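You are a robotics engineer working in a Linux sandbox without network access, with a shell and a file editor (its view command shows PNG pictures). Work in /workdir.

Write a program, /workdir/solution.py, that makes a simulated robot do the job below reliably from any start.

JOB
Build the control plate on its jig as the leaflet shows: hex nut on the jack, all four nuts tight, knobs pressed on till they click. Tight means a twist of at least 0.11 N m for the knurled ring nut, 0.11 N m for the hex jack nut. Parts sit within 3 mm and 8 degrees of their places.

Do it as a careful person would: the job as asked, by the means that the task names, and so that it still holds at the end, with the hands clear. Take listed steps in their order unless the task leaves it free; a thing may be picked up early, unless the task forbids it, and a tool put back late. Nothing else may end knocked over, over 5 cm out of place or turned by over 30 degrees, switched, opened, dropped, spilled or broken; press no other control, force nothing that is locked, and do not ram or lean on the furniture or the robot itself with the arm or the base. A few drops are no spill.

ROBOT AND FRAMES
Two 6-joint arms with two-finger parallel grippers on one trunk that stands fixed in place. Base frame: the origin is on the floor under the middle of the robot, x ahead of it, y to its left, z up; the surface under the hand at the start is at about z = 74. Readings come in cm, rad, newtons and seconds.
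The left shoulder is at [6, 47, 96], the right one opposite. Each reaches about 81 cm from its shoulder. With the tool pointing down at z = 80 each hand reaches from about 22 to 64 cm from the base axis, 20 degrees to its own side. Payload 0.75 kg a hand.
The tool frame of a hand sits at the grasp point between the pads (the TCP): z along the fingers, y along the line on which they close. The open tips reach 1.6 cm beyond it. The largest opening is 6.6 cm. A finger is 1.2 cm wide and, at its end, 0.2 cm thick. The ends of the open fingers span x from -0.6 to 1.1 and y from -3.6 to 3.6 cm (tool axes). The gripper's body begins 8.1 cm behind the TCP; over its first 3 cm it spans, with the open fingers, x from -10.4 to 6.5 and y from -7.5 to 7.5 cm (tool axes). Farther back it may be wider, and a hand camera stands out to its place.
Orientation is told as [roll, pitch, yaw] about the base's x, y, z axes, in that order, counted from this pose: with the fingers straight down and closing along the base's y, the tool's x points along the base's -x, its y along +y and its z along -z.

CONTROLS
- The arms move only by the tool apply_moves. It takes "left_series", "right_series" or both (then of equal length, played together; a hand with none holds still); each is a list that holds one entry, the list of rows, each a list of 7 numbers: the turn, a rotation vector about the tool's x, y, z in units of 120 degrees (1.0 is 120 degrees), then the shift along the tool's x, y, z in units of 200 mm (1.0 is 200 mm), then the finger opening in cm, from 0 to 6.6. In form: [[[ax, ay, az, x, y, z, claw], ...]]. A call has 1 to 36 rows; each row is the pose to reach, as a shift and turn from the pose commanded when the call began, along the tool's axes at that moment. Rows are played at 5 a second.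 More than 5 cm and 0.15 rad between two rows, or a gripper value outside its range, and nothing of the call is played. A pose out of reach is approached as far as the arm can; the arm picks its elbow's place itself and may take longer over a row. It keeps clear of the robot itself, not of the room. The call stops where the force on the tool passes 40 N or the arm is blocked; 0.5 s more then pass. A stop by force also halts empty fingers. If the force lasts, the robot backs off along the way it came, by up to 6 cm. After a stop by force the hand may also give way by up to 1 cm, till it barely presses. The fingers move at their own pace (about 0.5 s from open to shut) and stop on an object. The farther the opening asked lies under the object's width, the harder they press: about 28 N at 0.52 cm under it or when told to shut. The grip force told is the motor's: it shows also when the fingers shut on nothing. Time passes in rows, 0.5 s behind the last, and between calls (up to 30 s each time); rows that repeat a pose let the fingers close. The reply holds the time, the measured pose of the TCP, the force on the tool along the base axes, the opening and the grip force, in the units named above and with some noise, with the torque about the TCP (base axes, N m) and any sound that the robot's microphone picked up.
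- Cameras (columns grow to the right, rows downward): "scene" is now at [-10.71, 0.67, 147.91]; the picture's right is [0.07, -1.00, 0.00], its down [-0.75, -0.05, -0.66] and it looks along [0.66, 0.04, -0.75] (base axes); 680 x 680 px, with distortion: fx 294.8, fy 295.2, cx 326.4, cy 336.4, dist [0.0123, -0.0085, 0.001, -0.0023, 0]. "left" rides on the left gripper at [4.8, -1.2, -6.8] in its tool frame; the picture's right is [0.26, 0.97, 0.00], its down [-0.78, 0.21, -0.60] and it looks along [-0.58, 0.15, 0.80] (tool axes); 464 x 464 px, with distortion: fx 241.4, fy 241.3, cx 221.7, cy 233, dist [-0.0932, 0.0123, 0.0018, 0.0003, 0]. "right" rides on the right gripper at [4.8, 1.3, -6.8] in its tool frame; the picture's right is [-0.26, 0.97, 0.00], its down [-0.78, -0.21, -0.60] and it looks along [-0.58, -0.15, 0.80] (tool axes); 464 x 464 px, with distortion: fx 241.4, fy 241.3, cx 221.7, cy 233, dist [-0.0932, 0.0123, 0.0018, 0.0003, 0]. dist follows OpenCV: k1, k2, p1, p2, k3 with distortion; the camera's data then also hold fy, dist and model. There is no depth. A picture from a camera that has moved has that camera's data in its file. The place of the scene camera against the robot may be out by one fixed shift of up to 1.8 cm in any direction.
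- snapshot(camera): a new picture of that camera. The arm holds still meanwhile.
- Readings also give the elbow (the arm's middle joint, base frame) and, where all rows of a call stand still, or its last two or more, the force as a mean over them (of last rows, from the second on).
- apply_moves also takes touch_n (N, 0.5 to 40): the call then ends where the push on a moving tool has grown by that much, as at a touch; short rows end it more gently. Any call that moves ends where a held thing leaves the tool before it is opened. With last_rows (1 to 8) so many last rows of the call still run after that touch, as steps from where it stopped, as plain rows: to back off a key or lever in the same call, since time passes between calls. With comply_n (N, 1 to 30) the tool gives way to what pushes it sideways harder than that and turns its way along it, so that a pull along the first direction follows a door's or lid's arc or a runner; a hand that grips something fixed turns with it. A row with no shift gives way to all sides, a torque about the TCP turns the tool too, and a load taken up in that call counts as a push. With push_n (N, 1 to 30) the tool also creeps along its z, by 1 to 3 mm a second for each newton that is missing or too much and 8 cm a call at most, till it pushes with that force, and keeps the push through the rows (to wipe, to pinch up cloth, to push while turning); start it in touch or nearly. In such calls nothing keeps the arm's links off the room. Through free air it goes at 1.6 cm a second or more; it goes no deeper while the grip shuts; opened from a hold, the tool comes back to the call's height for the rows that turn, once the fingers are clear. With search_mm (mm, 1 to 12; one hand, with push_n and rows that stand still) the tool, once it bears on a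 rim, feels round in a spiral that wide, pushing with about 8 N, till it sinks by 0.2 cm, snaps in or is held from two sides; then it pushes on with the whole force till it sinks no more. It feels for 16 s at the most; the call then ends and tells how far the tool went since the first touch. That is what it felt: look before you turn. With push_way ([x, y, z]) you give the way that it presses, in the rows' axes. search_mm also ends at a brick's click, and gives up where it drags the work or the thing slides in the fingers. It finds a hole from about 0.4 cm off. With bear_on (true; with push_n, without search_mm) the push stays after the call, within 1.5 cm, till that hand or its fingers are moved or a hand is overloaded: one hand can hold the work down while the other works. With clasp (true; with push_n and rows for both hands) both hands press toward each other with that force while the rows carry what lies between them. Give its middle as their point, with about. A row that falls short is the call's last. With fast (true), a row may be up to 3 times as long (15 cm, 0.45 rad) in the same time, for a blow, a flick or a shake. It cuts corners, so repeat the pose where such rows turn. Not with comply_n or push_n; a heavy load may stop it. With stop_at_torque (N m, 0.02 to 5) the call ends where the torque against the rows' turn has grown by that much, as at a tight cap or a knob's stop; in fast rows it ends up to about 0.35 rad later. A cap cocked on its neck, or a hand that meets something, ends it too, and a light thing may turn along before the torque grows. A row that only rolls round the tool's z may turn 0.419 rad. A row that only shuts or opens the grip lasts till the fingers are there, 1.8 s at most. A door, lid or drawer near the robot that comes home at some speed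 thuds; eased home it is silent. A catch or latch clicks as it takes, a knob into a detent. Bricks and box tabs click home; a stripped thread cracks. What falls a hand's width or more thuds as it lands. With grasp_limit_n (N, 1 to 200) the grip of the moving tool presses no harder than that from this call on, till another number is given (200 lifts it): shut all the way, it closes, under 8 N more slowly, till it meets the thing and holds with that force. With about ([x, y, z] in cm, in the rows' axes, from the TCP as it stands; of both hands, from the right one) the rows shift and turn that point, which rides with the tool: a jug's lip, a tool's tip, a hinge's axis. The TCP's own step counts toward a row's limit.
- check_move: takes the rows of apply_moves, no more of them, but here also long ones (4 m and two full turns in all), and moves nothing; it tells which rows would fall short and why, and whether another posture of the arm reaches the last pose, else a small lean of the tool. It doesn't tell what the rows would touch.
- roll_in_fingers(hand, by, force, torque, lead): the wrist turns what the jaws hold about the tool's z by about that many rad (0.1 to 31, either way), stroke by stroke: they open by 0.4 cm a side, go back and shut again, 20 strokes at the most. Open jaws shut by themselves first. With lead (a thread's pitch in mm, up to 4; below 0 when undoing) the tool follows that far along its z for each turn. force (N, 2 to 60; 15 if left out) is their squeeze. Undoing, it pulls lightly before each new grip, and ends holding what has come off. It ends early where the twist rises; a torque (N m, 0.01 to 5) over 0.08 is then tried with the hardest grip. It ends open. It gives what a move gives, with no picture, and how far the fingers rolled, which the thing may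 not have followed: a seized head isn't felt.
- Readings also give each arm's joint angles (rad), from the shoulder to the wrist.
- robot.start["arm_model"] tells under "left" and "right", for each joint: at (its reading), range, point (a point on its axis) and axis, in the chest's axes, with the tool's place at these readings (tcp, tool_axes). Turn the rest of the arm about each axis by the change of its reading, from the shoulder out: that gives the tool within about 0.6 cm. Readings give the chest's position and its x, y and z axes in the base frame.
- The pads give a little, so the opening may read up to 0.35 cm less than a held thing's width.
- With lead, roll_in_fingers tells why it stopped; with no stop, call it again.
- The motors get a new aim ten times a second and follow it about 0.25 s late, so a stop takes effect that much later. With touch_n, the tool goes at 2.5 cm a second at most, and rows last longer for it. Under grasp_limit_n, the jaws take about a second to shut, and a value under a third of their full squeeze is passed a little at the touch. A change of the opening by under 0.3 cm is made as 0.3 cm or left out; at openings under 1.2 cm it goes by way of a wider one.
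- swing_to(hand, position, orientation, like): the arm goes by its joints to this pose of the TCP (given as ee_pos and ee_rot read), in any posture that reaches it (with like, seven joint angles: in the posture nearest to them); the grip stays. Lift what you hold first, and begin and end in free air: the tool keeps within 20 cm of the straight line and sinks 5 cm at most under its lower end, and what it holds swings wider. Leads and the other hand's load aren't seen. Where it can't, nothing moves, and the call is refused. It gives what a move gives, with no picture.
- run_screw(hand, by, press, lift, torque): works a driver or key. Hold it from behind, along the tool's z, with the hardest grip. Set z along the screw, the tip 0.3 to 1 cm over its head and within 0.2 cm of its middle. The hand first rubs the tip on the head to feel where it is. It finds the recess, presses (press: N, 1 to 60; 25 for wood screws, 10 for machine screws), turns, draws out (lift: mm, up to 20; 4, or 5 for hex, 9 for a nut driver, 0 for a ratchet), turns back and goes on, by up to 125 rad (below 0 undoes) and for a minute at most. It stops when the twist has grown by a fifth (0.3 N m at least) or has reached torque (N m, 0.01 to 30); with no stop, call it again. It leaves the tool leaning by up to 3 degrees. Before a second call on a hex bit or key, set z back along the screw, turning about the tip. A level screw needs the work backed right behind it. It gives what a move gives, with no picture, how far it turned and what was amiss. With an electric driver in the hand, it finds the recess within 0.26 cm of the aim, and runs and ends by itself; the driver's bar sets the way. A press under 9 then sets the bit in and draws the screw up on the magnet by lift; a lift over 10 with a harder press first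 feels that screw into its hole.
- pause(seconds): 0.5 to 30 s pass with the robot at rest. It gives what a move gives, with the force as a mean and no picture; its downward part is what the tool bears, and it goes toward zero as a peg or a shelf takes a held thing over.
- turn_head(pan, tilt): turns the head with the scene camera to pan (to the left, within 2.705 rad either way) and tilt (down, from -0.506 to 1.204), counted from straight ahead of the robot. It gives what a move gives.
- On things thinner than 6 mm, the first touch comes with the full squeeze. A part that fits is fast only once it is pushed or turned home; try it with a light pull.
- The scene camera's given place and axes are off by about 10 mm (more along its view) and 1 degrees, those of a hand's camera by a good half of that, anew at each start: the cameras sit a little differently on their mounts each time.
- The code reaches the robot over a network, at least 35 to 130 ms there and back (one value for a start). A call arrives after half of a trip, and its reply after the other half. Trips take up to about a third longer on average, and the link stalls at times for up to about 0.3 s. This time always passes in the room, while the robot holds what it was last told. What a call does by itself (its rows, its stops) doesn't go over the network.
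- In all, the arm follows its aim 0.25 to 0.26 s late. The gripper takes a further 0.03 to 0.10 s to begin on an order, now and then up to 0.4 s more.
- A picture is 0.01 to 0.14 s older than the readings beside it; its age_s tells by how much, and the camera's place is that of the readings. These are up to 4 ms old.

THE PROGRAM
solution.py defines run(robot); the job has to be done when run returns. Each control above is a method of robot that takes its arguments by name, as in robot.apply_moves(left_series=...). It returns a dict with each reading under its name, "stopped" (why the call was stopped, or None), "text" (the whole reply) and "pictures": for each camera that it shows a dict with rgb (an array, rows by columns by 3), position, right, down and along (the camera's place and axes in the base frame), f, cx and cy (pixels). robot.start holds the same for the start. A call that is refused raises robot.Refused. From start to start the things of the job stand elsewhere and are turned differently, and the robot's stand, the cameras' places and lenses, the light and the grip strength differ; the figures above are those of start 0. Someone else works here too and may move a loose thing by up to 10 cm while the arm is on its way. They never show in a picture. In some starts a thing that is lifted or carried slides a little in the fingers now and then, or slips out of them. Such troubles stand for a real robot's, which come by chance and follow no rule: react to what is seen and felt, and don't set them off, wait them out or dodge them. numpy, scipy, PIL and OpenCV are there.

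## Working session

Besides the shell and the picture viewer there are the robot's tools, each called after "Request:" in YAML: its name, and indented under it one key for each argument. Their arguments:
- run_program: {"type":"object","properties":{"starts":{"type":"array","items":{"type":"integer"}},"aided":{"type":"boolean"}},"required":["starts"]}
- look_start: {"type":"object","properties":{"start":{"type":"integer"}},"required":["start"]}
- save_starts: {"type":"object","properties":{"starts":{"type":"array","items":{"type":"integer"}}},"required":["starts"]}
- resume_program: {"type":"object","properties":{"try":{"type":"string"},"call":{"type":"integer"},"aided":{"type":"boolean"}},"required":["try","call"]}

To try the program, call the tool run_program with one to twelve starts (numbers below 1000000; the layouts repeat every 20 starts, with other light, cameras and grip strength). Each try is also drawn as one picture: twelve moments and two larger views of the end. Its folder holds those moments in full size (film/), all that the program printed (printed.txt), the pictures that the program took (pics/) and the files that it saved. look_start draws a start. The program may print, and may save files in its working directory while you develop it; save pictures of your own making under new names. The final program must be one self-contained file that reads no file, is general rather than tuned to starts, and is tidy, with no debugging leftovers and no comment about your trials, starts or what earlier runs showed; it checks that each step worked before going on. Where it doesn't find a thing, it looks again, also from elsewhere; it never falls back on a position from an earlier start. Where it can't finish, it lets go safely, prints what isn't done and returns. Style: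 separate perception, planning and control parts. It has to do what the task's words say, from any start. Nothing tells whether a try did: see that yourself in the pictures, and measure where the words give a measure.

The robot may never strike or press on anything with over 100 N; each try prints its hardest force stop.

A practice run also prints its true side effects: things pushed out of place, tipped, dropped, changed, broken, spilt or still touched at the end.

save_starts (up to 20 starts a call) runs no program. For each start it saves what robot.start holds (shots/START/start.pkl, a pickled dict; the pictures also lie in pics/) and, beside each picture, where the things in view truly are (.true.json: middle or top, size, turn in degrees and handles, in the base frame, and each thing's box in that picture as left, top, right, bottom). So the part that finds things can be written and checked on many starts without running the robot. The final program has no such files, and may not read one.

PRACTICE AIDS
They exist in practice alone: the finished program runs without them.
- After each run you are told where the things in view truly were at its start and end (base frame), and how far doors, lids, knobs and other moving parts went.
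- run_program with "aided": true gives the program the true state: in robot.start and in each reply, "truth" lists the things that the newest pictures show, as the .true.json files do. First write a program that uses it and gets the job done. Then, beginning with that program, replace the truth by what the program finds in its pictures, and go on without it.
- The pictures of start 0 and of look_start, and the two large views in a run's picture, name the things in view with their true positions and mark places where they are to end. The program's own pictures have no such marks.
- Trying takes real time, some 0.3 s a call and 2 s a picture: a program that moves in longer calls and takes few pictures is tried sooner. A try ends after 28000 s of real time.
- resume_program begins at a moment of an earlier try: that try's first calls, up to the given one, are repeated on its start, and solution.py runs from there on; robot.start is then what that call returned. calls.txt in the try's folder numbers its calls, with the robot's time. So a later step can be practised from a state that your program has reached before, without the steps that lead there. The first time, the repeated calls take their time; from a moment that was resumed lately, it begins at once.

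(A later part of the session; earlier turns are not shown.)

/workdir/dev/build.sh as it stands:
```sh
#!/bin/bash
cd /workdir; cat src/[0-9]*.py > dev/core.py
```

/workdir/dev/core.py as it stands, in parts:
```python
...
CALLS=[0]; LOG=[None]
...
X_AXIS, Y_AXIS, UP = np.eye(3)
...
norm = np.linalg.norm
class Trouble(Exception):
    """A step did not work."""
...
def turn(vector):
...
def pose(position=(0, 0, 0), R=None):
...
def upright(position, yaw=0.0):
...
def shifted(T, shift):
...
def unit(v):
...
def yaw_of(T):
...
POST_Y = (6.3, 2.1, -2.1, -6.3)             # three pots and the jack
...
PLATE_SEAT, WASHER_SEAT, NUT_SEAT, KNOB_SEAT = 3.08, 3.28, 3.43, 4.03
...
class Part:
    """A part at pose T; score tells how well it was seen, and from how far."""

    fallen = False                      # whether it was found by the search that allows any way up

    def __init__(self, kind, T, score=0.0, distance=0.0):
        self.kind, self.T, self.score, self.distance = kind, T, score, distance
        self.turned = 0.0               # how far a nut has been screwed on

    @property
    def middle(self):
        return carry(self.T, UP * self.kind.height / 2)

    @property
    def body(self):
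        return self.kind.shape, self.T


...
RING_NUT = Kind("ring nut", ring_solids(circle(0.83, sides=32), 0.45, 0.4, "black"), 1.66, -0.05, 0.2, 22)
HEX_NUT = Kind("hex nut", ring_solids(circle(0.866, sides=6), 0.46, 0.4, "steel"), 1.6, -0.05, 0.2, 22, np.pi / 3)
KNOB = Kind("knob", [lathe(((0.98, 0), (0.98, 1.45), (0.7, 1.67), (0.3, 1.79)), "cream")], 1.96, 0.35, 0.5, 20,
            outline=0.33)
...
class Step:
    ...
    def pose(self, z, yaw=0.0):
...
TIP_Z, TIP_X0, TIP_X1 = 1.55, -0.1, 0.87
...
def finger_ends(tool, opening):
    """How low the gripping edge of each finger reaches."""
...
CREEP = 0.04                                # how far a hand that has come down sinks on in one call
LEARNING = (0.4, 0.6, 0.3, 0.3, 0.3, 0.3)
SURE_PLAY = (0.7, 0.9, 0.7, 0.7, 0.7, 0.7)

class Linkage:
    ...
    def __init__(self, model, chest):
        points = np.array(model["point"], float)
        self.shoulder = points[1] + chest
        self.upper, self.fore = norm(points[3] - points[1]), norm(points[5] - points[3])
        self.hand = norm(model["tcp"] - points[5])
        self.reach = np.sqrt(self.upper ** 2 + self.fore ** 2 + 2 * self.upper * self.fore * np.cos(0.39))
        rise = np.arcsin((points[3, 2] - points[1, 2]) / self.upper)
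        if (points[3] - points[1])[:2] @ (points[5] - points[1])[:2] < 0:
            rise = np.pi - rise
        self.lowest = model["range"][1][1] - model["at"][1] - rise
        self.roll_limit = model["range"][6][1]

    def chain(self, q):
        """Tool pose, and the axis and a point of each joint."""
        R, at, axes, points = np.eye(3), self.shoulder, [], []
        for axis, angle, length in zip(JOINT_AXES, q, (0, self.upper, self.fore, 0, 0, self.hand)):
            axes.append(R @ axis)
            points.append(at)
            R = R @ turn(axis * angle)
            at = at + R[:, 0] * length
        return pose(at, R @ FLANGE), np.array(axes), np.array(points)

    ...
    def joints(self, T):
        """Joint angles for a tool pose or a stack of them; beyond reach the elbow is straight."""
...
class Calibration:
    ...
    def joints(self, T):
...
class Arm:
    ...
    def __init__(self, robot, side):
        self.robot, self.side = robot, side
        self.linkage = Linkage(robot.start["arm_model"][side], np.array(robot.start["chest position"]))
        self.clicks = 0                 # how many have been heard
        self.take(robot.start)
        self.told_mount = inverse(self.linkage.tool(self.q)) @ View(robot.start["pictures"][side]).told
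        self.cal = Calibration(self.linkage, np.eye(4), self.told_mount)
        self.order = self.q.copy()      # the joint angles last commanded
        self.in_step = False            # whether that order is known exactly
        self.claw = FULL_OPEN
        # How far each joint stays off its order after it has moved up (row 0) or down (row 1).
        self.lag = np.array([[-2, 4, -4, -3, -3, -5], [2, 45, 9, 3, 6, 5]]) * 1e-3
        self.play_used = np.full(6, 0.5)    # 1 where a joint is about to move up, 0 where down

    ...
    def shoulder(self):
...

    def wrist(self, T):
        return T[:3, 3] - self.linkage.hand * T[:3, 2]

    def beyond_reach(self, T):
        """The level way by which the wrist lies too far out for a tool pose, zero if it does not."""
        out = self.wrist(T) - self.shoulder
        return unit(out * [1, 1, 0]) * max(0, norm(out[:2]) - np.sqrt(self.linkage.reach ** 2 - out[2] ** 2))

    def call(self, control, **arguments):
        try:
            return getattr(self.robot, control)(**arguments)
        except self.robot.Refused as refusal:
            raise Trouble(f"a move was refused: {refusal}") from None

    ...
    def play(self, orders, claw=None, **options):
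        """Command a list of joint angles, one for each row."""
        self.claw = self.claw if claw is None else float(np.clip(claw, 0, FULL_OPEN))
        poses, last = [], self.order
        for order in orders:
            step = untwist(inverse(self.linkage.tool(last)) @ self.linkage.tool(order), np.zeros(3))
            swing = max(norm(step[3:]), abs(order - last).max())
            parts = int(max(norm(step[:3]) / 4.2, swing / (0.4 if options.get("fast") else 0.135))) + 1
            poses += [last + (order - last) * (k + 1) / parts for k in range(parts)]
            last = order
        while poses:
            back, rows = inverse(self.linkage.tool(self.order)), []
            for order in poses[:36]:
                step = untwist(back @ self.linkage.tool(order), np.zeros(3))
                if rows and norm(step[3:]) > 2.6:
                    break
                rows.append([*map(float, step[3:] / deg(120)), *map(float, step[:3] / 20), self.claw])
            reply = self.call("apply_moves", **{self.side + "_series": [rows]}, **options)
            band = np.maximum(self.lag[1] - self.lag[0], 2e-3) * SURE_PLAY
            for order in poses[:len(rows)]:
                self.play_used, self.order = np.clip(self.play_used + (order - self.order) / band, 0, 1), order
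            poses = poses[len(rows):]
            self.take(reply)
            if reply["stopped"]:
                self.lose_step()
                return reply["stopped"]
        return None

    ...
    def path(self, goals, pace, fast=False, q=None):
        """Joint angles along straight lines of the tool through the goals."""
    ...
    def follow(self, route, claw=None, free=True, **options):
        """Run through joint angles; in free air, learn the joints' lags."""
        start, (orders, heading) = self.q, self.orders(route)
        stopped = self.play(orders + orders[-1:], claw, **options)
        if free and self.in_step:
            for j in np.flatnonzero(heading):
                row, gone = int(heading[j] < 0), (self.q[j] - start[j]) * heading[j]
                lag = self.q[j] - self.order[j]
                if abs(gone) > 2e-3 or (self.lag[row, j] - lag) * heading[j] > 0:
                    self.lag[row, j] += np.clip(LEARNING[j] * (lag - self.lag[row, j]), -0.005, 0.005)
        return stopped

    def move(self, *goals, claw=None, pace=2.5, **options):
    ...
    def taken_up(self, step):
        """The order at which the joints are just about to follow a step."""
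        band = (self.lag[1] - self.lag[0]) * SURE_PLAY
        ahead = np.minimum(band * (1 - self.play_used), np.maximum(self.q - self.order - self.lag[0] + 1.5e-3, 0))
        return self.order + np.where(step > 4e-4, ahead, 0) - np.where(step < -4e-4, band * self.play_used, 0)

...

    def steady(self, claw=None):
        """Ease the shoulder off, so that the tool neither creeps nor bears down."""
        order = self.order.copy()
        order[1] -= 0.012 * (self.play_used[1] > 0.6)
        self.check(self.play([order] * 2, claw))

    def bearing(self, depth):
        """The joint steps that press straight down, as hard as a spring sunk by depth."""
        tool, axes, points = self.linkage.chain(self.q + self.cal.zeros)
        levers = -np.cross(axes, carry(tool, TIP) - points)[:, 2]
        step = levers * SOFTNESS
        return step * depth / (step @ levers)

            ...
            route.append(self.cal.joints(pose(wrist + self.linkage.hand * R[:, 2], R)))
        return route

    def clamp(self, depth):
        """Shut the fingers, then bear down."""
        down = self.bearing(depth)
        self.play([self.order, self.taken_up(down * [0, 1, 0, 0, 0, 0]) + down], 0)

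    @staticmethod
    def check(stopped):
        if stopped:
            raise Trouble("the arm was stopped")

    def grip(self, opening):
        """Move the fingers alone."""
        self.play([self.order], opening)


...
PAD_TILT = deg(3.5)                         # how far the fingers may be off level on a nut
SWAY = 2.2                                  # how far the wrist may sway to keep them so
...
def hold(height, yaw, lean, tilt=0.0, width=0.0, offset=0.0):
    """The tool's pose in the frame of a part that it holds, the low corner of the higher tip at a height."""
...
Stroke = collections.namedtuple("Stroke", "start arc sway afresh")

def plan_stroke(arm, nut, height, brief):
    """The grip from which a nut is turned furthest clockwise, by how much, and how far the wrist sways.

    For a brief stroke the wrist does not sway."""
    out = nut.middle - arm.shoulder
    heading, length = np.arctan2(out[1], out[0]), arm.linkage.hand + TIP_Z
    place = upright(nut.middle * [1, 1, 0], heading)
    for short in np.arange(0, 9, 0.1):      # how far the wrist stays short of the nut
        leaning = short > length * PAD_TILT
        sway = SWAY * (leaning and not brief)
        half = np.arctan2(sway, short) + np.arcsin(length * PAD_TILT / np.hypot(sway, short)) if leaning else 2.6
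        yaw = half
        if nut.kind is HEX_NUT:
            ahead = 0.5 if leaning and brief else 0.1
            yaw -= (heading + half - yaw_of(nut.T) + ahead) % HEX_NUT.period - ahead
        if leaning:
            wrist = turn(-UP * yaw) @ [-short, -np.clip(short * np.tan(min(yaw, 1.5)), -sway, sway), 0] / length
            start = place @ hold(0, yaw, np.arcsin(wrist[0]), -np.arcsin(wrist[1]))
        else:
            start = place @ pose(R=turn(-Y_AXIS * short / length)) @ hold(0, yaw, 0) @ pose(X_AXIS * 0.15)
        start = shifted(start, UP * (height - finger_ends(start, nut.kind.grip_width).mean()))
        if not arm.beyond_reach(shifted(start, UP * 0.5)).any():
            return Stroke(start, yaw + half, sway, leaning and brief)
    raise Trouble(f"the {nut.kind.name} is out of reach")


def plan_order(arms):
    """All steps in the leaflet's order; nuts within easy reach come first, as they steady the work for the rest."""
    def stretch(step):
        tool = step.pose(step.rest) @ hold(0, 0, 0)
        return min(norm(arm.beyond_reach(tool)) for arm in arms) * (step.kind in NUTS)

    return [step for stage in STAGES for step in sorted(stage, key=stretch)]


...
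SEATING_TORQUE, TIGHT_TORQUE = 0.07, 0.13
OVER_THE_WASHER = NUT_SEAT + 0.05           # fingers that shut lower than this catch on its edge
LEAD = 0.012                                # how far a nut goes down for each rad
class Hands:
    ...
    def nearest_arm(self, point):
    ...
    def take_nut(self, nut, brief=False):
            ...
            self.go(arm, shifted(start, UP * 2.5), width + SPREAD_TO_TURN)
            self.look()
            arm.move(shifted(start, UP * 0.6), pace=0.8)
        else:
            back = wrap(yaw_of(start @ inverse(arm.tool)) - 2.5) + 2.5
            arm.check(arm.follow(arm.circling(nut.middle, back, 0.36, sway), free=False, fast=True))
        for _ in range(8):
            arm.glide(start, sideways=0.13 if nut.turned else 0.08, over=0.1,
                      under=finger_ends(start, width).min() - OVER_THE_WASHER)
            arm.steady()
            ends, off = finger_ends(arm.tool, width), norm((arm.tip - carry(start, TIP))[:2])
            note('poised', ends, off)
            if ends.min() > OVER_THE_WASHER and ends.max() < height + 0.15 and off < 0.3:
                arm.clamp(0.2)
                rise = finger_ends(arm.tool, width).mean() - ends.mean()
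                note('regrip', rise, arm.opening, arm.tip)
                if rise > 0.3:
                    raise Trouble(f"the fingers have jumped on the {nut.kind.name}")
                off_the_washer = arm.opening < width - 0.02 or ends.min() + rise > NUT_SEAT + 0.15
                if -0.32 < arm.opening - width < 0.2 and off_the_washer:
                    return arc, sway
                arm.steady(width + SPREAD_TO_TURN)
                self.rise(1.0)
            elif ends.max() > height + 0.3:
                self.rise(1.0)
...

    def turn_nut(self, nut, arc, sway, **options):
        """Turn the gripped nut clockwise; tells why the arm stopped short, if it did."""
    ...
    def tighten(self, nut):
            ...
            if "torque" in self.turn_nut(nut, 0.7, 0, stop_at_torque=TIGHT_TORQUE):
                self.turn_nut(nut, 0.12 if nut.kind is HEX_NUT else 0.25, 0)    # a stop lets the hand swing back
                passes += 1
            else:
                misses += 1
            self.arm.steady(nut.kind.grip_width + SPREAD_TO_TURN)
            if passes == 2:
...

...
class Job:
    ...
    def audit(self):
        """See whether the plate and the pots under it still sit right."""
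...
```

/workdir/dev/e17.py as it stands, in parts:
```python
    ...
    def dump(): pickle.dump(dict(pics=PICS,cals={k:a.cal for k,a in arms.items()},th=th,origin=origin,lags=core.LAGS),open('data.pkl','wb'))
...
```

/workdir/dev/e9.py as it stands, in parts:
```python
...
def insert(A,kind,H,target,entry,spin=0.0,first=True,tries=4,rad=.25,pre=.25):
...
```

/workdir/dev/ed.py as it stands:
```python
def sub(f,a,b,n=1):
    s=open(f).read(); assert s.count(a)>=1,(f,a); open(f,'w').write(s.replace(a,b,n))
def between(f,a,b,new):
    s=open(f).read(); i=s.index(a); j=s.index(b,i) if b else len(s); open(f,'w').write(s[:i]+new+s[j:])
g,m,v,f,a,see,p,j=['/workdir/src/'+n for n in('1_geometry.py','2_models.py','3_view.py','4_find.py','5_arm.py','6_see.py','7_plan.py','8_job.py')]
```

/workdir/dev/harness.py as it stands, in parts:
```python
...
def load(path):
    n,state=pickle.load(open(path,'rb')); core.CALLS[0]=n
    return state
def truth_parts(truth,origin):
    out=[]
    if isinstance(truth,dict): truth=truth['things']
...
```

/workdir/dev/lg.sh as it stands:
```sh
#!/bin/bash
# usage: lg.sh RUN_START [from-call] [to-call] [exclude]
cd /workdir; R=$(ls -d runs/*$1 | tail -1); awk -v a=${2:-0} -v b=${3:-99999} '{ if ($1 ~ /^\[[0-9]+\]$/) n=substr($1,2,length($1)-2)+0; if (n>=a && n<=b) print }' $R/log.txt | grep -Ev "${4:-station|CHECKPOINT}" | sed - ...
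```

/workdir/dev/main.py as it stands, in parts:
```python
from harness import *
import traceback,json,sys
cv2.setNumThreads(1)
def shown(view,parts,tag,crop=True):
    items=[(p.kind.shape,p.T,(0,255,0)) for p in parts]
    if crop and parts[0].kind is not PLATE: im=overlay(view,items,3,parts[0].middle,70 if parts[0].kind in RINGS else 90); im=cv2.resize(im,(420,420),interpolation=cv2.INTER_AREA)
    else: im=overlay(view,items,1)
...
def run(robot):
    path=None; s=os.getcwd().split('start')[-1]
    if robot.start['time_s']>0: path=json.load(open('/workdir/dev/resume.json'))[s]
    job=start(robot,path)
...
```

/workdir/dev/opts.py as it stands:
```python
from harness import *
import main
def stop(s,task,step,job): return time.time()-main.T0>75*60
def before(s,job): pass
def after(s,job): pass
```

```bash
cd /workdir; cat > /tmp/e1.py <<'E'
import sys; sys.path.insert(0,'/workdir/dev')
from ed import *
sub(a,'''LEARNING = (0.4, 0.6, 0.3, 0.3, 0.3, 0.3)
''','''LEAST_BEND = 0.39                           # a straighter elbow makes the arm wander up and down
# How far each joint stays off its order after it has moved up (row 0) or down (row 1), and by how much that varies.
LAG = np.array([[-2, 5, -1, -3, -3, -5], [2, 46, 12, 3, 4, 5]]) * 1e-3
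LAG_RANGE = np.array([5, 9, 10, 5, 7, 5]) * 1e-3
LEARNING = (0.4, 0.5, 0.3, 0.3, 0.3, 0.3)
''')
sub(a,'''        self.reach = np.sqrt(self.upper ** 2 + self.fore ** 2 + 2 * self.upper * self.fore * np.cos(0.39))
''','')
sub(a,'''    def chain(self, q):''','''    def reach(self, bend):
        """How far the wrist is from the shoulder."""
        return np.sqrt(self.upper ** 2 + self.fore ** 2 + 2 * self.upper * self.fore * np.cos(bend))

    def chain(self, q):''')
sub(a,'''        # How far each joint stays off its order after it has moved up (row 0) or down (row 1).
        self.lag = np.array([[-2, 4, -4, -3, -3, -5], [2, 45, 9, 3, 6, 5]]) * 1e-3
''','''        self.lag = LAG.copy()
        self.preload = 0.0              # by how much the shoulder's order was raised to bear down
''')
between(a,'    def beyond_reach(self, T):','    def call(','''    def beyond_reach(self, T, bend=LEAST_BEND):
        """The level way by which the wrist lies too far out for a tool pose, zero if it does not."""
        out = self.wrist(T) - self.shoulder
        return unit(out * [1, 1, 0]) * max(0, norm(out[:2]) - np.sqrt(self.linkage.reach(bend) ** 2 - out[2] ** 2))

''')
sub(a,'''-0.005, 0.005)
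        return stopped''','''-0.005, 0.005)
            self.lag = np.clip(self.lag, LAG - LAG_RANGE, LAG + LAG_RANGE)
        return stopped''')
between(a,'    def steady(self','    def bearing(','''    def bear_down(self):
        """Shut the fingers and lean on them lightly, so that the arm cannot wander upward with what they hold."""
        down = self.bearing(0.2)
        order = self.taken_up(down * [0, 1, 0, 0, 0, 0]) + down
        self.preload = max(0, self.q[1] - order[1] - 0.001)
        order[1] += self.preload
        self.play([self.order, order], 0)

    def ease_off(self, claw):
        """Open the fingers and take the shoulder back, so that the tool neither creeps nor bears down."""
        order = self.order.copy()
        if self.play_used[1] > 0.6:
            order[1] -= 0.012 + self.preload
            self.play_used[1] += self.preload / self.sure_play[1]
        self.check(self.play([order] * 2, claw))

''')
between(a,'    def clamp(self','    @staticmethod\n    def check','')
sub(a,'''            band = np.maximum(self.lag[1] - self.lag[0], 2e-3) * SURE_PLAY
            for order in poses[:len(rows)]:
                self.play_used, self.order = np.clip(self.play_used + (order - self.order) / band, 0, 1), order
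''','''            for order in poses[:len(rows)]:
                self.play_used = np.clip(self.play_used + (order - self.order) / self.sure_play, 0, 1)
                self.order = order
''')
sub(a,'''        band = (self.lag[1] - self.lag[0]) * SURE_PLAY
        ahead''','''        band = self.sure_play
        ahead''')
sub(a,'''    def wrist(self, T):''','''    @property
    def sure_play(self):
        """How far each joint's order can surely be taken back before the joint follows."""
        return np.maximum(self.lag[1] - self.lag[0], 2e-3) * SURE_PLAY

    def wrist(self, T):''')

between(p,'def plan_stroke(','def plan_order','''def plan_stroke(arm, nut, height, brief):
    """The grip from which a nut is turned furthest clockwise, by how much, and how far the wrist sways.

    For a brief stroke the wrist does not sway."""
    out = nut.middle - arm.shoulder
    heading, length = np.arctan2(out[1], out[0]), arm.linkage.hand + TIP_Z
    place = upright(nut.middle * [1, 1, 0], heading)
    least, fair, easy = (norm(arm.beyond_reach(place @ hold(height, np.pi / 2, 0), bend))
                         for bend in (LEAST_BEND, 0.52, 0.68))
    leaning = least > length * PAD_TILT
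    short = fair if leaning else min(easy, length * PAD_TILT)       # how far the wrist stays short of the nut
    if short > 9:
        raise Trouble(f"the {nut.kind.name} is out of reach")
    sway = SWAY * (leaning and not brief)
    yaw = half = np.arctan2(sway, short) + np.arcsin(length * PAD_TILT / np.hypot(sway, short)) if leaning else 2.6
    if nut.kind is HEX_NUT:
        ahead = 0.5 if leaning and brief else 0.1
        yaw -= (heading + half - yaw_of(nut.T) + ahead) % HEX_NUT.period - ahead
    if leaning:
        wrist = turn(-UP * yaw) @ [-short, -np.clip(short * np.tan(min(yaw, 1.5)), -sway, sway), 0] / length
        start = place @ hold(0, yaw, np.arcsin(wrist[0]), -np.arcsin(wrist[1]))
    else:
        start = place @ pose(R=turn(-Y_AXIS * short / length)) @ hold(0, yaw, 0) @ pose(X_AXIS * 0.15)
    start = shifted(start, UP * (height - finger_ends(start, nut.kind.grip_width).mean()))
    return Stroke(start, yaw + half, sway, leaning and brief)


''')

sub(j,'''                      under=finger_ends(start, width).min() - OVER_THE_WASHER)
            arm.steady()
''','''                      under=finger_ends(start, width).min() - OVER_THE_WASHER)
''')
sub(j,'OVER_THE_WASHER = NUT_SEAT + 0.05 ','OVER_THE_WASHER = NUT_SEAT + 0.07 ')
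sub(j,'arm.clamp(0.2)','arm.bear_down()')
sub(j,'arm.steady(width','arm.ease_off(width')
sub(j,'self.arm.steady(nut','self.arm.ease_off(nut',2)
sub(j,'''                self.turn_nut(nut, 0.12 if''','''                self.arm.bear_down()
                self.turn_nut(nut, 0.12 if''')
E
python3 /tmp/e1.py; grep -n "steady\|\.reach\b\|clamp" src/*.py; bash dev/build.sh; python3 dev/tr.py 045_start184 1005 1047 | cut -c1-190; ls runs/045_start184/ck* runs/045_start188/ck* | tail -40 | xargs -n1 basename | tr '\n' ' '; grep TASK runs/045_start184/log.txt | tail -14;  grep TASK runs/045_start188/log.txt | tail -14
```

```text
src/5_arm.py:180:        return unit(out * [1, 1, 0]) * max(0, norm(out[:2]) - np.sqrt(self.linkage.reach(bend) ** 2 - out[2] ** 2))
src/7_plan.py:301:    """All steps in the leaflet's order; nuts within easy reach come first, as they steady the work for the rest."""
1005 follow/turn_nut    tip   0.18   6.10   3.90 do [  66    0    0 -257   19] dq [  63  -10   18 -248    1] lag [  -4   11   16    6  -14] u [  10   10   10] F [  -2   -2    0] 1.58 
1006 steady/screw_down  tip   0.08   6.08   3.88 do [   0  -12    0    0    0] dq [   2    1   -1   -2    5] lag [  -2   24   15    4   -9] u [  10    5   10] F [   3    2   -1] 2.57 
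1007 follow/take_nut    tip   0.39   6.76   4.70 do [ -80    0    0  277  -23] dq [ -75   -1  -24  271   -4] lag [   3   23   -9   -2   10] u [   0    5   10] F [ -14  -13   -0] 2.57 
1008 nudge/glide        tip  -0.18   6.32   3.71 do [   0   18    0    6   19] dq [  -1   12    6    5   16] lag [   2   17   -3   -3    7] u [   0   10   10] F [  -7   -7    1] 2.57 
1009 nudge/glide        tip   0.04   6.55   3.48 do [   0    1   -0    4  -18] dq [   0    2    4    1  -21] lag [   2   19    1   -6    3] u [   1   10   10] F [   7    6    2] 2.57 
1010 follow/move        tip  -0.32   6.32   3.41 do [  15  -10    2  -33   14] dq [   9   -5   10  -24   11] lag [  -3   23    9    3   -1] u [  10   10   10] F [ -11  -10    0] 2.57 
1011 follow/move        tip  -0.32   6.34   3.71 do [   0   -5   -3   -0    2] dq [   2   -3   -4   -4    7] lag [  -2   26    8   -0    4] u [  10   10   10] F [  -8   -8   -0] 2.57 
1012 nudge/glide        tip   0.08   6.68   3.93 do [  -0    1   -0   -1  -14] dq [   0   -2   -1   -2  -21] lag [  -1   23    7   -1   -3] u [  10   10   10] F [   8    7    1] 2.57 
1013 nudge/glide        tip  -0.32   6.36   3.61 do [  -0    0    0   -0   13] dq [   0    0    9    1   13] lag [  -1   23   15   -0   -3] u [  10   10   10] F [ -10  -11   -1] 2.57 
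1014 nudge/glide        tip  -0.14   6.48   3.48 do [  -0    1   -0   -1  -20] dq [   0    0    5   -2  -16] lag [  -1   23   20   -1    0] u [  10   10   10] F [  -2   -2   -0] 2.57 
1015 steady/take_nut    tip   0.05   6.67   3.69 do [   0  -12    0    0    0] dq [  -0   -1   -4    2   -7] lag [  -1   34   16    0   -7] u [  10    3   10] F [  13   11   -1] 2.57 
1016 clamp/take_nut     tip  -0.01   6.65   3.65 do [   0   15    1   -0    0] dq [   2   -5   12   -4   -7] lag [   1   14   27   -3  -14] u [  10   10   10] F [  12   11    2] 1.58 
1017 follow/turn_nut    tip   0.47   6.18   3.98 do [  66    0    0 -250   -2] dq [  59   11  -30 -244   28] lag [  -6   24   -3    3   16] u [  10   10   10] F [ -16  -17   -0] 1.55 
1018 steady/screw_down  tip   0.34   6.40   3.63 do [   0  -12    0    0    0] dq [   4   -1   14   -1  -18] lag [  -2   36   11    3   -3] u [  10    3   10] F [  12   12   -1] 2.64 
1019 follow/take_nut    tip  -0.08   6.63   4.11 do [ -80    0    0  291   15] dq [ -77   -5   -7  285   19] lag [   2   31    4   -2    2] u [   0    3   10] F [ -11   -8    0] 2.64 
1020 nudge/glide        tip  -0.13   6.52   3.94 do [  -0   12    0   -5    1] dq [   1   -2    9   -4   -4] lag [   3   17   13   -1   -4] u [   0   10   10] F [   7    7    2] 2.64 
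1021 steady/take_nut    tip  -0.01   6.57   4.15 do [   0  -12    0    0    0] dq [  -1    1  -10    0    5] lag [   2   30    3   -1    1] u [   0    3   10] F [   9    9   -0] 2.64 
1022 nudge/glide        tip  -0.17   6.39   3.90 do [   0   12    0    2    2] dq [  -1   -0    9    1    1] lag [   1   17   12   -2    1] u [   0   10   10] F [ -12  -11   -1] 2.64 
1023 nudge/glide        tip  -0.03   6.54   3.91 do [   0    0   -0    2  -13] dq [  -0    0   -0    2  -10] lag [   1   17   12   -2    4] u [   0   10   10] F [  -3   -2    2] 2.64 
1024 steady/take_nut    tip   0.10   6.65   4.21 do [   0  -12    0    0    0] dq [  -0    1  -11    0    5] lag [   1   30    0   -2    9] u [   0    3   10] F [  -8   -7   -0] 2.64 
1025 follow/move        tip  -0.09   6.53   4.46 do [   0  -24  -24   -5   34] dq [   1   -2   -6   -1   19] lag [   2   52   18    1   -6] u [   0    0    0] F [   1    0   -6] 2.64 
1026 nudge/glide        tip   0.07   6.59   4.51 do [  -0   27   -0   -0  -10] dq [  -0   -1    1   -2   -8] lag [   1   24   19   -1   -4] u [   0   10    0] F [   0    0   -1] 2.64 
1027 nudge/glide        tip  -0.04   6.61   4.55 do [   0    5    0    4    6] dq [   0   -2    2    4    2] lag [   1   17   22   -2   -8] u [   0   10    0] F [ -12  -10   -1] 2.64 
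1028 nudge/glide        tip  -0.04   6.58   4.32 do [  -0    5    0   -3   -0] dq [  -0    1    6    0   -7] lag [   1   13   27    2  -14] u [   0   10    0] F [   9    9    1] 2.64 
1029 nudge/glide        tip  -0.01   6.48   4.32 do [  -0    3    0   -0    1] dq [  -0    2   -5   -4    6] lag [   1   12   22   -2   -8] u [   0   10    0] F [ -12  -11    0] 2.64 
1030 nudge/glide        tip   0.09   6.64   4.57 do [   0    3    0    5   -8] dq [   0   -2   -4    1   -2] lag [   1    7   18   -5   -3] u [   1   10    0] F [  -4   -5    1] 2.64 
1031 nudge/glide        tip  -0.16   6.52   4.00 do [   0    5    0    1    9] dq [  -1    1   16    6   -8] lag [   1    3   34   -1  -19] u [   1   10    0] F [  -7   -7    0] 2.64 
1032 steady/take_nut    tip  -0.13   6.56   4.28 do [   0  -12    0    0    0] dq [   0    1  -11   -0   10] lag [   1   16   23   -1   -9] u [   1    5    0] F [   9    9    0] 2.64 
1033 follow/move        tip  -0.07   6.64   5.24 do [   0  -43   -2   -4   16] dq [   1  -14   -3   -2   11] lag [   2   45   21    0  -15] u [   1    0    0] F [  10   10   -4] 2.64 
1034 nudge/glide        tip   0.24   6.82   5.89 do [  -0   33    0   -3  -14] dq [  -1    1  -22   -2    9] lag [   1   12   -1    2    8] u [   0   10    0] F [  -3   -2    2] 2.64 
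1035 nudge/glide        tip  -0.21   6.35   4.62 do [   0   18    0   -0   15] dq [  -0   15   10   -2    7] lag [   1    9    9    0   -0] u [   0   10    0] F [  -5   -3    1] 2.64 
1036 nudge/glide        tip   0.05   6.63   3.98 do [   0    7   -0    4  -24] dq [  -0   11    0    3  -28] lag [   0   14   10   -1   -4] u [   1   10    0] F [  -5   -3    1] 2.64 
1037 nudge/glide        tip  -0.15   6.48   3.78 do [   0    0    0    0   13] dq [   0    2    3    0    7] lag [   1   15   12   -1  -11] u [   1   10    0] F [  -1   -0    0] 2.64 
1038 steady/take_nut    tip  -0.33   6.30   3.51 do [   0  -12    0    0    0] dq [  -0   -0    9   -0    1] lag [   0   27   22   -1   -9] u [   1    4    0] F [  12   11    0] 2.67 
1039 follow/move        tip  -0.25   6.39   3.82 do [  15  -13   22  -36  -21] dq [  12  -14   15  -33  -14] lag [  -3   27   15    2   -3] u [  10   10   10] F [  12   10   -0] 2.64 
1040 nudge/glide        tip  -0.14   6.50   3.85 do [  -0    0   -0   -0  -10] dq [   0    1   -2   -1   -5] lag [  -2   27   12    2    2] u [  10   10   10] F [ -10  -10   -1] 2.64 
1041 steady/take_nut    tip  -0.12   6.52   3.85 do [   0  -12    0    0    0] dq [   0   -1    1   -1   -2] lag [  -2   39   13    1    0] u [  10    4   10] F [   8    7   -2] 2.64 
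1042 clamp/take_nut     tip  -0.09   6.51   3.93 do [   0   15    1   -0    0] dq [  -0   -4    5   -1   -4] lag [  -2   20   17   -1   -4] u [  10   10   10] F [   2    2    1] 1.55 
1043 follow/turn_nut    tip   0.22   6.14   4.26 do [  65    0    0 -246    4] dq [  62   -6    4 -242    4] lag [  -5   14   21    3   -4] u [  10   10   10] F [ -10  -13   -2] 1.55 
1044 steady/screw_down  tip   0.13   6.26   4.27 do [   0  -12    0    0    0] dq [   2   -0   -0    0   -0] lag [  -3   26   20    3   -5] u [  10    4   10] F [  -7   -9   -2] 2.64 
1045 follow/take_nut    tip   0.00   6.42   4.24 do [ -81    0    0  274    3] dq [ -75    1   -2  266   -0] lag [   3   27   19   -5   -8] u [   0    4   10] F [  -6   -6   -1] 2.64 
1046 nudge/glide        tip   0.07   6.72   4.64 do [   0    7   -0    6   -9] dq [  -0   -1  -11    9    2] lag [   3   20    8   -2    4] u [   0    7   10] F [  -2   -0    1] 2.64 
1047 nudge/glide        tip  -0.13   6.49   4.14 do [  -0    6    0   -4   13] dq [  -1   -1   17    0   -6] lag [   2   13   25    2  -16] u [   0   10   10] F [  -4   -2   -0] 2.64 
lagmodel [[-3. 25.  7. -1. -8. -1.]
 [ 3. 46. 17.  2.  2.  3.]] q [  731.  -264.   417.   161.  1301. -1092.]
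ck0636.pkl ck0670.pkl ck0697.pkl ck0816.pkl ck0843.pkl ck0964.pkl ck0993.pkl ck1318.pkl ck1449.pkl ck1483.pkl ck1503.pkl ck1532.pkl ck1562.pkl ck1577.pkl ck1611.pkl ck1641.pkl ck0079.pkl ck0112.pkl ck0138.pkl ck0162.pkl ck0198.pkl ck0233.pkl ck0263.pkl ck0289.pkl ck0319.pkl ck0338.pkl ck0364.pkl ck0397.pkl ck0521.pkl ck0555.pkl ck0658.pkl ck0685.pkl ck0846.pkl ck0875.pkl ck1041.pkl ck1070.pkl ck1091.pkl ck1119.pkl ck1133.pkl ck1167.pkl [697] TASK fasten ring nut -2.100 t 961.900 cpu 70 real 1347
[816] TASK fetch hex nut -6.300 t 1124.700 cpu 71 real 1685
[843] TASK fasten hex nut -6.300 t 1155.900 cpu 73 real 1746
[964] TASK fetch ring nut 6.300 t 1318.300 cpu 74 real 2100
[993] TASK fasten ring nut 6.300 t 1353.900 cpu 76 real 2153
[1318] TASK fasten ring nut 6.300 t 1788.800 cpu 80 real 2843
[1449] TASK fetch knob 6.300 t 1955.800 cpu 81 real 3138
[1483] TASK fasten knob 6.300 t 2001.100 cpu 83 real 3200
[1503] TASK fetch knob 2.100 t 2027.000 cpu 83 real 3258
[1532] TASK fetch knob 2.100 t 2066.300 cpu 85 real 3289
[1562] TASK fasten knob 2.100 t 2105.900 cpu 86 real 3334
[1577] TASK fetch knob -2.100 t 2121.100 cpu 87 real 3378
[1611] TASK fetch knob -2.100 t 2166.900 cpu 88 real 3419
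[1641] TASK fasten knob -2.100 t 2206.400 cpu 89 real 3474
[364] TASK fetch ring nut 6.300 t 518.700 cpu 55 real 634
[397] TASK fasten ring nut 6.300 t 567.300 cpu 58 real 696
[521] TASK fetch hex nut -6.300 t 733.000 cpu 60 real 1016
[555] TASK fasten hex nut -6.300 t 775.100 cpu 62 real 1082
[658] TASK fetch ring nut 2.100 t 913.800 cpu 64 real 1431
[685] TASK fasten ring nut 2.100 t 945.300 cpu 65 real 1472
[846] TASK fetch ring nut -2.100 t 1166.700 cpu 67 real 1909
[875] TASK fasten ring nut -2.100 t 1203.700 cpu 69 real 1956
[1041] TASK fetch knob 6.300 t 1421.700 cpu 71 real 2487
[1070] TASK fasten knob 6.300 t 1462.400 cpu 73 real 2537
[1091] TASK fetch knob 2.100 t 1483.200 cpu 73 real 2593
[1119] TASK fasten knob 2.100 t 1516.800 cpu 75 real 2644
[1133] TASK fetch knob -2.100 t 1530.200 cpu 75 real 2675
[1167] TASK fasten knob -2.100 t 1573.200 cpu 77 real 2758
```

```bash
cd /workdir; python3 - <<'E'
import sys; sys.path.insert(0,'/workdir/dev')
from ed import *
sub('/workdir/dev/harness.py','''core.CALLS[0]=n
    return state''','''core.CALLS[0]=n
    for a in getattr(getattr(state,'hands',None),'arms',[]):
        a.linkage.__dict__.pop('reach',None); a.__dict__.setdefault('preload',0.0); a.lag=np.clip(a.lag,LAG-LAG_RANGE,LAG+LAG_RANGE)
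    return state''')
import json
json.dump({"184":"/workdir/runs/045_start184/ck0993.pkl","188":"/workdir/runs/045_start188/ck0685.pkl","183":"/workdir/runs/045_start183/ck0199.pkl"},open('/workdir/dev/resume.json','w'))
open('/workdir/dev/opts.py','w').write('''from harness import *
import main
def stop(s,task,step,job): return step.kind is KNOB or time.time()-main.T0>75*60
def before(s,job): pass
def after(s,job): job.audit()
''')
E
cat > /tmp/t.py <<'E'
import sys; sys.path.insert(0,'/workdir/dev')
from harness import *
import main
for s in (181,182,184,188,189,185):
    job=load(sorted(glob.glob(f'/workdir/runs/045_start{s}/ck*.pkl'))[0]); row=[]
    for y in POST_Y:
        nut=Part(RING_NUT if y>-6 else HEX_NUT,upright((0,y,3.6))); arm=job.hands.nearest_arm(nut.middle)
        for brief in (0,1):
            st=plan_stroke(arm,nut,3.62,brief); row.append(f'{arm.cal.joints(st.start)[2]:.2f}/{st.arc:.1f}/{np.degrees(np.arccos(-st.start[2,2])):.0f}')
    print(s,*row)
E
python3 /tmp/t.py
```

```text
181 0.47/5.2/4 0.47/5.2/4 0.62/5.2/4 0.62/5.2/4 0.78/5.2/0 0.78/5.2/0 1.00/5.0/0 1.00/5.0/0
182 0.45/1.3/15 0.44/0.5/14 0.46/1.7/11 0.44/0.7/10 0.61/5.2/4 0.61/5.2/4 0.75/5.1/0 0.75/5.1/0
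184 0.47/1.9/10 0.44/0.8/9 0.65/5.2/4 0.65/5.2/4 0.78/5.2/0 0.78/5.2/0 0.97/5.1/0 0.97/5.1/0
188 0.78/5.2/0 0.78/5.2/0 0.61/5.2/4 0.61/5.2/4 0.55/5.2/4 0.55/5.2/4 0.74/4.9/0 0.74/4.9/0
189 1.06/5.2/0 1.06/5.2/0 0.84/5.2/0 0.84/5.2/0 0.69/5.2/4 0.69/5.2/4 0.48/4.9/4 0.48/4.9/4
185 0.83/5.2/0 0.83/5.2/0 1.06/5.2/0 1.06/5.2/0 1.25/5.2/0 1.25/5.2/0 1.40/5.0/0 1.40/5.0/0
```

```bash
cd /workdir; sed -i 's/(LEAST_BEND, 0.52, 0.68)/(LEAST_BEND, 0.55, 0.68)/' src/7_plan.py; bash dev/build.sh; python3 /tmp/t.py
```

```text
181 0.47/5.2/4 0.47/5.2/4 0.62/5.2/4 0.62/5.2/4 0.78/5.2/0 0.78/5.2/0 1.00/5.0/0 1.00/5.0/0
182 0.48/1.2/16 0.48/0.5/15 0.49/1.6/12 0.47/0.7/10 0.61/5.2/4 0.61/5.2/4 0.75/5.1/0 0.75/5.1/0
184 0.50/1.8/11 0.48/0.8/9 0.65/5.2/4 0.65/5.2/4 0.78/5.2/0 0.78/5.2/0 0.97/5.1/0 0.97/5.1/0
188 0.78/5.2/0 0.78/5.2/0 0.61/5.2/4 0.61/5.2/4 0.55/5.2/4 0.55/5.2/4 0.74/4.9/0 0.74/4.9/0
189 1.06/5.2/0 1.06/5.2/0 0.84/5.2/0 0.84/5.2/0 0.69/5.2/4 0.69/5.2/4 0.48/4.9/4 0.48/4.9/4
185 0.83/5.2/0 0.83/5.2/0 1.06/5.2/0 1.06/5.2/0 1.25/5.2/0 1.25/5.2/0 1.40/5.0/0 1.40/5.0/0
```

Request:
resume_program:
  try: "045_start188"
  call: 685

```text
start 188: the program ran to its end; ended at 1348 s after 288 calls; force stops 0; side effects: none; picture: runs/048_start188/film.png
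truly, at the start (base frame, cm): control pot middle [43.6, 20.6, 75.6], turned 143.0 degrees; control pot middle [52.9, 25.5, 75.6], turned 137.0 degrees; control pot middle [31.5, -0.1, 75.6], turned -11.0 degrees; jack socket middle [52.2, -9.6, 75.5], turned -145.0 degrees; bare control plate middle [57.0, 0.0, 75.8], turned -90.0 degrees; brass washer middle [42.4, -15.9, 75.7], turned 90.0 degrees; brass washer middle [46.8, -15.9, 75.7], turned 90.0 degrees; brass washer middle [51.2, -15.9, 75.7], turned 90.0 degrees; brass washer middle [54.9, -17.5, 74.6], turned 87.0 degrees; knurled ring nut middle [42.4, -21.5, 75.8], turned 90.0 degrees; knurled ring nut middle [46.8, -21.5, 75.8], turned 90.0 degrees; knurled ring nut middle [51.2, -21.5, 75.8], turned 90.0 degrees; hex jack nut middle [55.6, -21.5, 75.8], turned 90.0 degrees; cream dome knob middle [33.4, 10.0, 74.9], turned 61.0 degrees; cream dome knob middle [36.3, 25.3, 74.9], turned 176.0 degrees; cream dome knob middle [52.0, 14.4, 74.9], turned 95.0 degrees
truly, at the end (base frame, cm): control pot middle [44.4, 2.1, 77.4], turned -92.0 degrees; control pot middle [44.4, -2.1, 77.4], turned -92.0 degrees; control pot middle [44.3, 6.3, 77.4], turned -91.0 degrees; jack socket middle [45.0, -6.3, 76.3], turned -91.0 degrees; bare control plate middle [45.0, -0.1, 77.1], turned -90.0 degrees; brass washer middle [45.0, 6.3, 77.3], turned -106.0 degrees; brass washer middle [45.0, -2.1, 77.3], turned -29.0 degrees; brass washer middle [45.0, 2.1, 77.3], turned 20.0 degrees; brass washer middle [45.0, -6.3, 77.3], turned 80.0 degrees; knurled ring nut middle [45.0, -2.1, 77.6], turned 82.0 degrees; knurled ring nut middle [45.0, 6.3, 77.6], turned -72.0 degrees; knurled ring nut middle [45.0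, 2.1, 77.6], turned 76.0 degrees; hex jack nut middle [45.0, -6.3, 77.6], turned -82.0 degrees; cream dome knob middle [33.4, 10.0, 74.9], turned 61.0 degrees; cream dome knob middle [36.3, 25.3, 74.9], turned 176.0 degrees; cream dome knob middle [52.0, 14.4, 74.9], turned 95.0 degrees
```

Request:
resume_program:
  try: "045_start184"
  call: 993

```text
start 184: the program ran to its end; ended at 1686 s after 238 calls; force stops 0; side effects: none; picture: runs/049_start184/film.png
truly, at the start (base frame, cm): control pot middle [37.5, -11.0, 75.6], turned 40.0 degrees; control pot middle [64.1, 12.7, 75.6], turned -87.0 degrees; control pot middle [50.7, 7.6, 75.6], turned -147.0 degrees; jack socket middle [45.9, 6.2, 75.5], turned 2.0 degrees; bare control plate middle [62.0, -10.0, 75.8], turned -90.0 degrees; brass washer middle [47.4, -25.9, 75.7], turned 90.0 degrees; brass washer middle [51.8, -25.9, 75.7], turned 90.0 degrees; brass washer middle [56.2, -25.9, 75.7], turned 90.0 degrees; brass washer middle [60.6, -25.9, 75.7], turned 90.0 degrees; knurled ring nut middle [47.4, -31.5, 75.8], turned 90.0 degrees; knurled ring nut middle [51.8, -31.5, 75.8], turned 90.0 degrees; knurled ring nut middle [56.2, -31.5, 75.8], turned 90.0 degrees; hex jack nut middle [60.6, -31.5, 75.8], turned 90.0 degrees; cream dome knob middle [55.6, 10.5, 74.9], turned 35.0 degrees; cream dome knob middle [52.7, 20.4, 74.9], turned -172.0 degrees; cream dome knob middle [63.5, 8.9, 74.9], turned -92.0 degrees
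truly, at the end (base frame, cm): control pot middle [49.3, -3.7, 77.4], turned -92.0 degrees; control pot middle [49.3, -12.1, 77.4], turned -91.0 degrees; control pot middle [49.3, -7.9, 77.4], turned -91.0 degrees; jack socket middle [50.0, -16.3, 76.3], turned -92.0 degrees; bare control plate middle [49.9, -10.1, 77.1], turned -90.0 degrees; brass washer middle [49.9, -7.9, 77.3], turned 102.0 degrees; brass washer middle [49.9, -3.7, 77.3], turned 22.0 degrees; brass washer middle [49.9, -12.1, 77.3], turned 74.0 degrees; brass washer middle [50.0, -16.2, 77.3], turned 31.0 degrees; knurled ring nut middle [50.0, -7.9, 77.6], turned 77.0 degrees; knurled ring nut middle [50.0, -12.1, 77.6], turned 73.0 degrees; hex jack nut middle [50.0, -16.3, 77.6], turned -88.0 degrees; cream dome knob middle [55.6, 10.5, 74.9], turned 35.0 degrees; cream dome knob middle [52.7, 20.4, 74.9], turned -172.0 degrees; cream dome knob middle [63.5, 8.9, 74.9], turned -92.0 degrees; red pickup middle [38.5, 27.5, 75.0], turned -87.0 degrees
truly, parts that move: white box left front ear turns from 90 (shut) to 0 (open) degrees: -0 at the start, -0 to -0 on the way, -0 at the end
```

```bash
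cd /workdir; ls runs | tail -3; python3 dev/t46.py 048 2>&1 | head; bash dev/lg.sh 049_start184 990 1300 station | cut -c1-170 | grep -v glide | head -120
```

```text
047_start4
048_start188
049_start184
Traceback (most recent call last):
  File "/workdir/dev/t46.py", line 18, in <module>
    s=r[(r[:,1]>=a)&(r[:,1]<b)&(r[:,2]==sway)&(r[:,10]==0)]
         ~^^^^^
IndexError: too many indices for array: array is 1-dimensional, but 2 were indexed
[993] TASK fasten ring nut 6.300 t 0 cpu 2 real 2012
[1003] poised [3.609 3.708] 0.080
[1004] regrip -0.021 1.550 [0.032 6.6 3.725]
[1005] stroke [True, 0.07] 2.200 1.792 1.916 False [0.24 -0.1 0.07] [0.226 6.222 3.754] [-10.7 -11.8 5. ] 1.550 -0.007
[1008] poised [3.644 3.722] 0.101
[1009] regrip -0.012 1.580 [-0.04 6.643 3.769]
[1010] stroke [True, 0.07] 2.200 1.791 1.935 False [0.23 -0.19 0.02] [0.295 6.192 3.756] [-6.7 -7.9 3.6] 1.580 -0.004
[1015] poised [3.702 3.806] 0.014
[1016] regrip 0.003 1.580 [-0.012 6.537 3.844]
[1017] stroke [True, 0.07] 2.200 1.791 1.915 False [0.14 -0.08 0.06] [0.248 6.212 3.834] [-9.7 -12. 3.3] 1.580 -0.006
[1024] poised [3.822 3.933] 0.112
[1025] regrip -0.029 1.550 [0.004 6.658 3.936]
[1026] stroke [True, 0.07] 2.200 1.791 1.918 False [-0.04 0.1 0.01] [0.284 6.215 3.918] [7.6 5.7 6.7] 1.550 -0.001
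[1031] poised [3.834 3.938] 0.068
[1032] regrip -0.018 1.580 [-0.026 6.6 3.955]
[1033] stroke [True, 0.07] 2.200 1.792 1.910 False [0.09 -0.13 0.07] [0.343 6.251 3.915] [-12.3 -14.6 5.6] 1.550 -0.012
[1035] nut 9.594 0.733 [-0.037 6.319 3.786] 0.766 -0.000
[1040] poised [3.599 3.699] 0.083
[1041] regrip -0.047 1.580 [-0.037 6.636 3.688]
[1042] stroke [True, 0.07] 2.200 1.798 1.919 False [0.16 -0.11 0.07] [0.315 6.212 3.699] [-2.1 -2.5 5.9] 1.580 -0.008
[1046] poised [3.666 3.758] 0.114
[1047] regrip -0.051 1.550 [-0.007 6.526 3.748]
[1048] stroke [True, 0.07] 2.200 1.798 1.926 False [0.18 -0.2 0.02] [0.195 6.207 3.719] [-6.3 -7.5 5.6] 1.550 -0.003
[1055] poised [3.753 3.863] 0.105
[1056] regrip -0.018 1.580 [0.036 6.625 3.873]
[1057] stroke [True, 0.07] 2.200 1.799 1.911 False [0.23 -0.13 0.06] [0.261 6.159 3.908] [-4.9 -6.9 4.4] 1.580 -0.010
[1063] poised [3.762 3.857] 0.084
[1064] regrip -0.043 1.580 [-0.023 6.519 3.855]
[1065] stroke [True, 0.07] 2.200 1.799 1.922 False [0.1 -0.05 0.02] [0.15 6.203 3.848] [-1.9 -3.5 5.4] 1.550 -0.010
[1071] poised [3.575 3.674] 0.063
[1072] regrip -0.099 1.550 [0.051 6.615 3.611]
[1073] stroke [True, 0.07] 2.200 1.800 1.920 False [0.1 -0.05 0.04] [0.309 6.238 3.65 ] [-0.3 -1.3 3.3] 1.550 -0.008
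[1075] nut 19.192 0.745 [-0.03 6.333 3.676] 0.320 -0.000
[1078] poised [3.651 3.748] 0.089
[1079] regrip 0.005 1.580 [-0.099 6.511 3.79 ]
[1080] stroke [True, 0.07] 2.200 1.792 1.916 False [0.19 -0.18 0.05] [0.203 6.218 3.72 ] [-1.7 -4.1 6.7] 1.580 -0.003
[1087] poised [3.669 3.776] 0.073
[1088] regrip -0.019 1.550 [-0.074 6.54 3.79 ]
[1089] stroke [True, 0.07] 2.200 1.793 1.914 False [0.13 -0.16 0. ] [0.263 6.223 3.769] [-11.8 -13.3 3.8] 1.550 -0.009
[1097] poised [3.491 3.595] 0.200
[1099] poised [3.59 3.686] 0.087
[1100] regrip -0.032 1.580 [-0.047 6.534 3.696]
[1101] stroke [True, 0.07] 2.200 1.793 1.919 False [0.17 -0.19 0.08] [0.226 6.199 3.65 ] [-2.9 -3.1 4.9] 1.550 -0.008
[1111] poised [3.655 3.756] 0.101
[1112] regrip -0.027 1.580 [0.06 6.668 3.773]
[1113] stroke [True, 0.07] 2.200 1.794 1.936 False [0.33 -0.28 0.05] [0.245 6.19 3.753] [-6.3 -7.2 3.2] 1.580 0.002
[1118] poised [3.562 3.662] 0.065
[1119] regrip 0.010 1.550 [-0.093 6.484 3.708]
[1120] stroke [True, 0.07] 2.200 1.794 1.920 False [0.19 -0.16 0.05] [0.211 6.214 3.659] [-9.5 -11.7 3.5] 1.550 -0.003
[1122] nut 28.797 0.655 [-0.046 6.289 3.583] 0.913 -0.002
[1131] poised [3.591 3.675] 0.073
[1132] regrip -0.023 1.550 [0.011 6.54 3.699]
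[1133] stroke [True, 0.07] 2.200 1.812 1.936 False [0.26 -0.26 0.02] [0.119 6.216 3.684] [-7.3 -7.6 4.4] 1.550 -0.010
[1140] poised [3.578 3.69 ] 0.099
[1141] regrip -0.040 1.580 [0.065 6.541 3.678]
[1142] stroke [True, 0.07] 2.200 1.812 1.935 False [0.01 0.01 0.03] [0.166 6.198 3.685] [7.7 8. 5.9] 1.550 -0.003
[1146] poised [3.621 3.716] 0.090
[1147] regrip -0.019 1.550 [-0.101 6.415 3.733]
[1148] stroke [True, 0.07] 2.200 1.812 1.930 False [0.33 -0.29 0.05] [0.092 6.216 3.692] [-4. -5. 1.7] 1.550 -0.008
[1151] poised [3.544 3.626] 0.079
[1152] regrip -0.021 1.580 [-0.009 6.51 3.66 ]
[1153] stroke [True, 0.07] 2.200 1.812 1.957 False [0.19 -0.18 0.07] [0.167 6.21 3.636] [-9.9 -10.1 2. ] 1.550 -0.003
[1161] poised [3.657 3.763] 0.061
[1162] regrip -0.028 1.550 [-0.002 6.459 3.765]
[1163] stroke [True, 0.07] 2.200 1.812 1.930 False [0.06 -0.09 0.02] [0.078 6.222 3.754] [2.7 0.5 3.7] 1.550 -0.010
[1165] nut 38.484 0.556 [-0.05 6.306 3.445] 0.499 -0.002
[1169] poised [3.65 3.761] 0.049
[1170] regrip -0.027 1.550 [-0.052 6.541 3.763]
[1171] stroke [True, 0.07] 2.200 1.806 1.922 False [0.08 -0.11 0.05] [0.108 6.242 3.72 ] [-1.8 -3.6 2.7] 1.550 -0.012
[1181] poised [3.459 3.543] 0.147
[1189] poised [3.776 3.883] 0.162
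[1191] poised [3.61 3.709] 0.067
[1192] regrip -0.020 1.580 [-0.053 6.573 3.727]
[1193] TEXT right stopped in row 6 (right hand): the torque grew by the amount asked; the commanded pose is now the measured one ["right joints allow a turn about the too
[1193] stroke [True, 0.07] 2.200 1.806 1.494 True [-0.19 0.2 -0.18] [0.229 6.374 3.629] [10.9 10.2 2.8] 1.550 -0.000
[1195] nut 41.900 0.636 [-0.064 6.285 3.408] 0.085 -0.001
[1202] poised [3.515 3.619] 0.047
[1203] regrip 0.020 1.580 [0.063 6.43 3.653]
[1204] TEXT right stopped in row 5 (right hand): the torque grew by the amount asked; the commanded pose is now the measured one ["right joints allow a turn about the too
[1204] stroke [0.13] 0 0.700 0.456 True [-0.05 0.13 -0.16] [0.047 6.336 3.553] [3.9 3.1 1.7] 1.550 -0.000
[1206] stroke [] 0 0.250 0.220 False [-0.11 0.1 0.23] [0.057 6.312 3.516] [2.2 1.4 8.9] 1.550 -0.031
[1208] nut 42.576 0.674 [-0.059 6.263 3.45 ] 0.252 -0.001
[1214] poised [3.639 3.739] 0.092
[1215] regrip 0.001 1.550 [0. 6.398 3.758]
[1216] TEXT right stopped in row 6 (right hand): the torque grew by the amount asked; the commanded pose is now the measured one ["right joints allow a turn about the too
[1216] stroke [0.13] 0 0.700 0.592 True [-0.1 0.08 -0.13] [0.128 6.386 3.659] [3.1 4.4 1.5] 1.550 -0.000
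[1218] stroke [] 0 0.250 0.223 False [-0.19 0.2 0.16] [0.136 6.344 3.604] [4. 3.9 12.2] 1.580 -0.028
[1221] TASK fetch knob 6.300 t 1674.700 cpu 5 real 2959
[1221] ENOUGH
[1225] sight plate 0 seated 0.993 41.396 0.749 [0.005 -0.052 2.93 ] 1.078 -0.172
[1225] INSPECTED plate 0 seated
[1227] sight pot 6.300 seated 0.876 1.838 0.748 [-0.089 6.301 1.835] 1.185 -1.531
[1227] INSPECTED pot 6.300 seated
[1229] sight pot 2.100 seated 0.879 1.907 0.755 [-0.02 2.096 1.795] 0.993 -0.889
[1229] INSPECTED pot 2.100 seated
[1231] sight pot -2.100 seated 0.883 1.905 0.752 [-0.019 -2.06 1.832] 1.402 0.268
[1231] INSPECTED pot -2.100 seated
```

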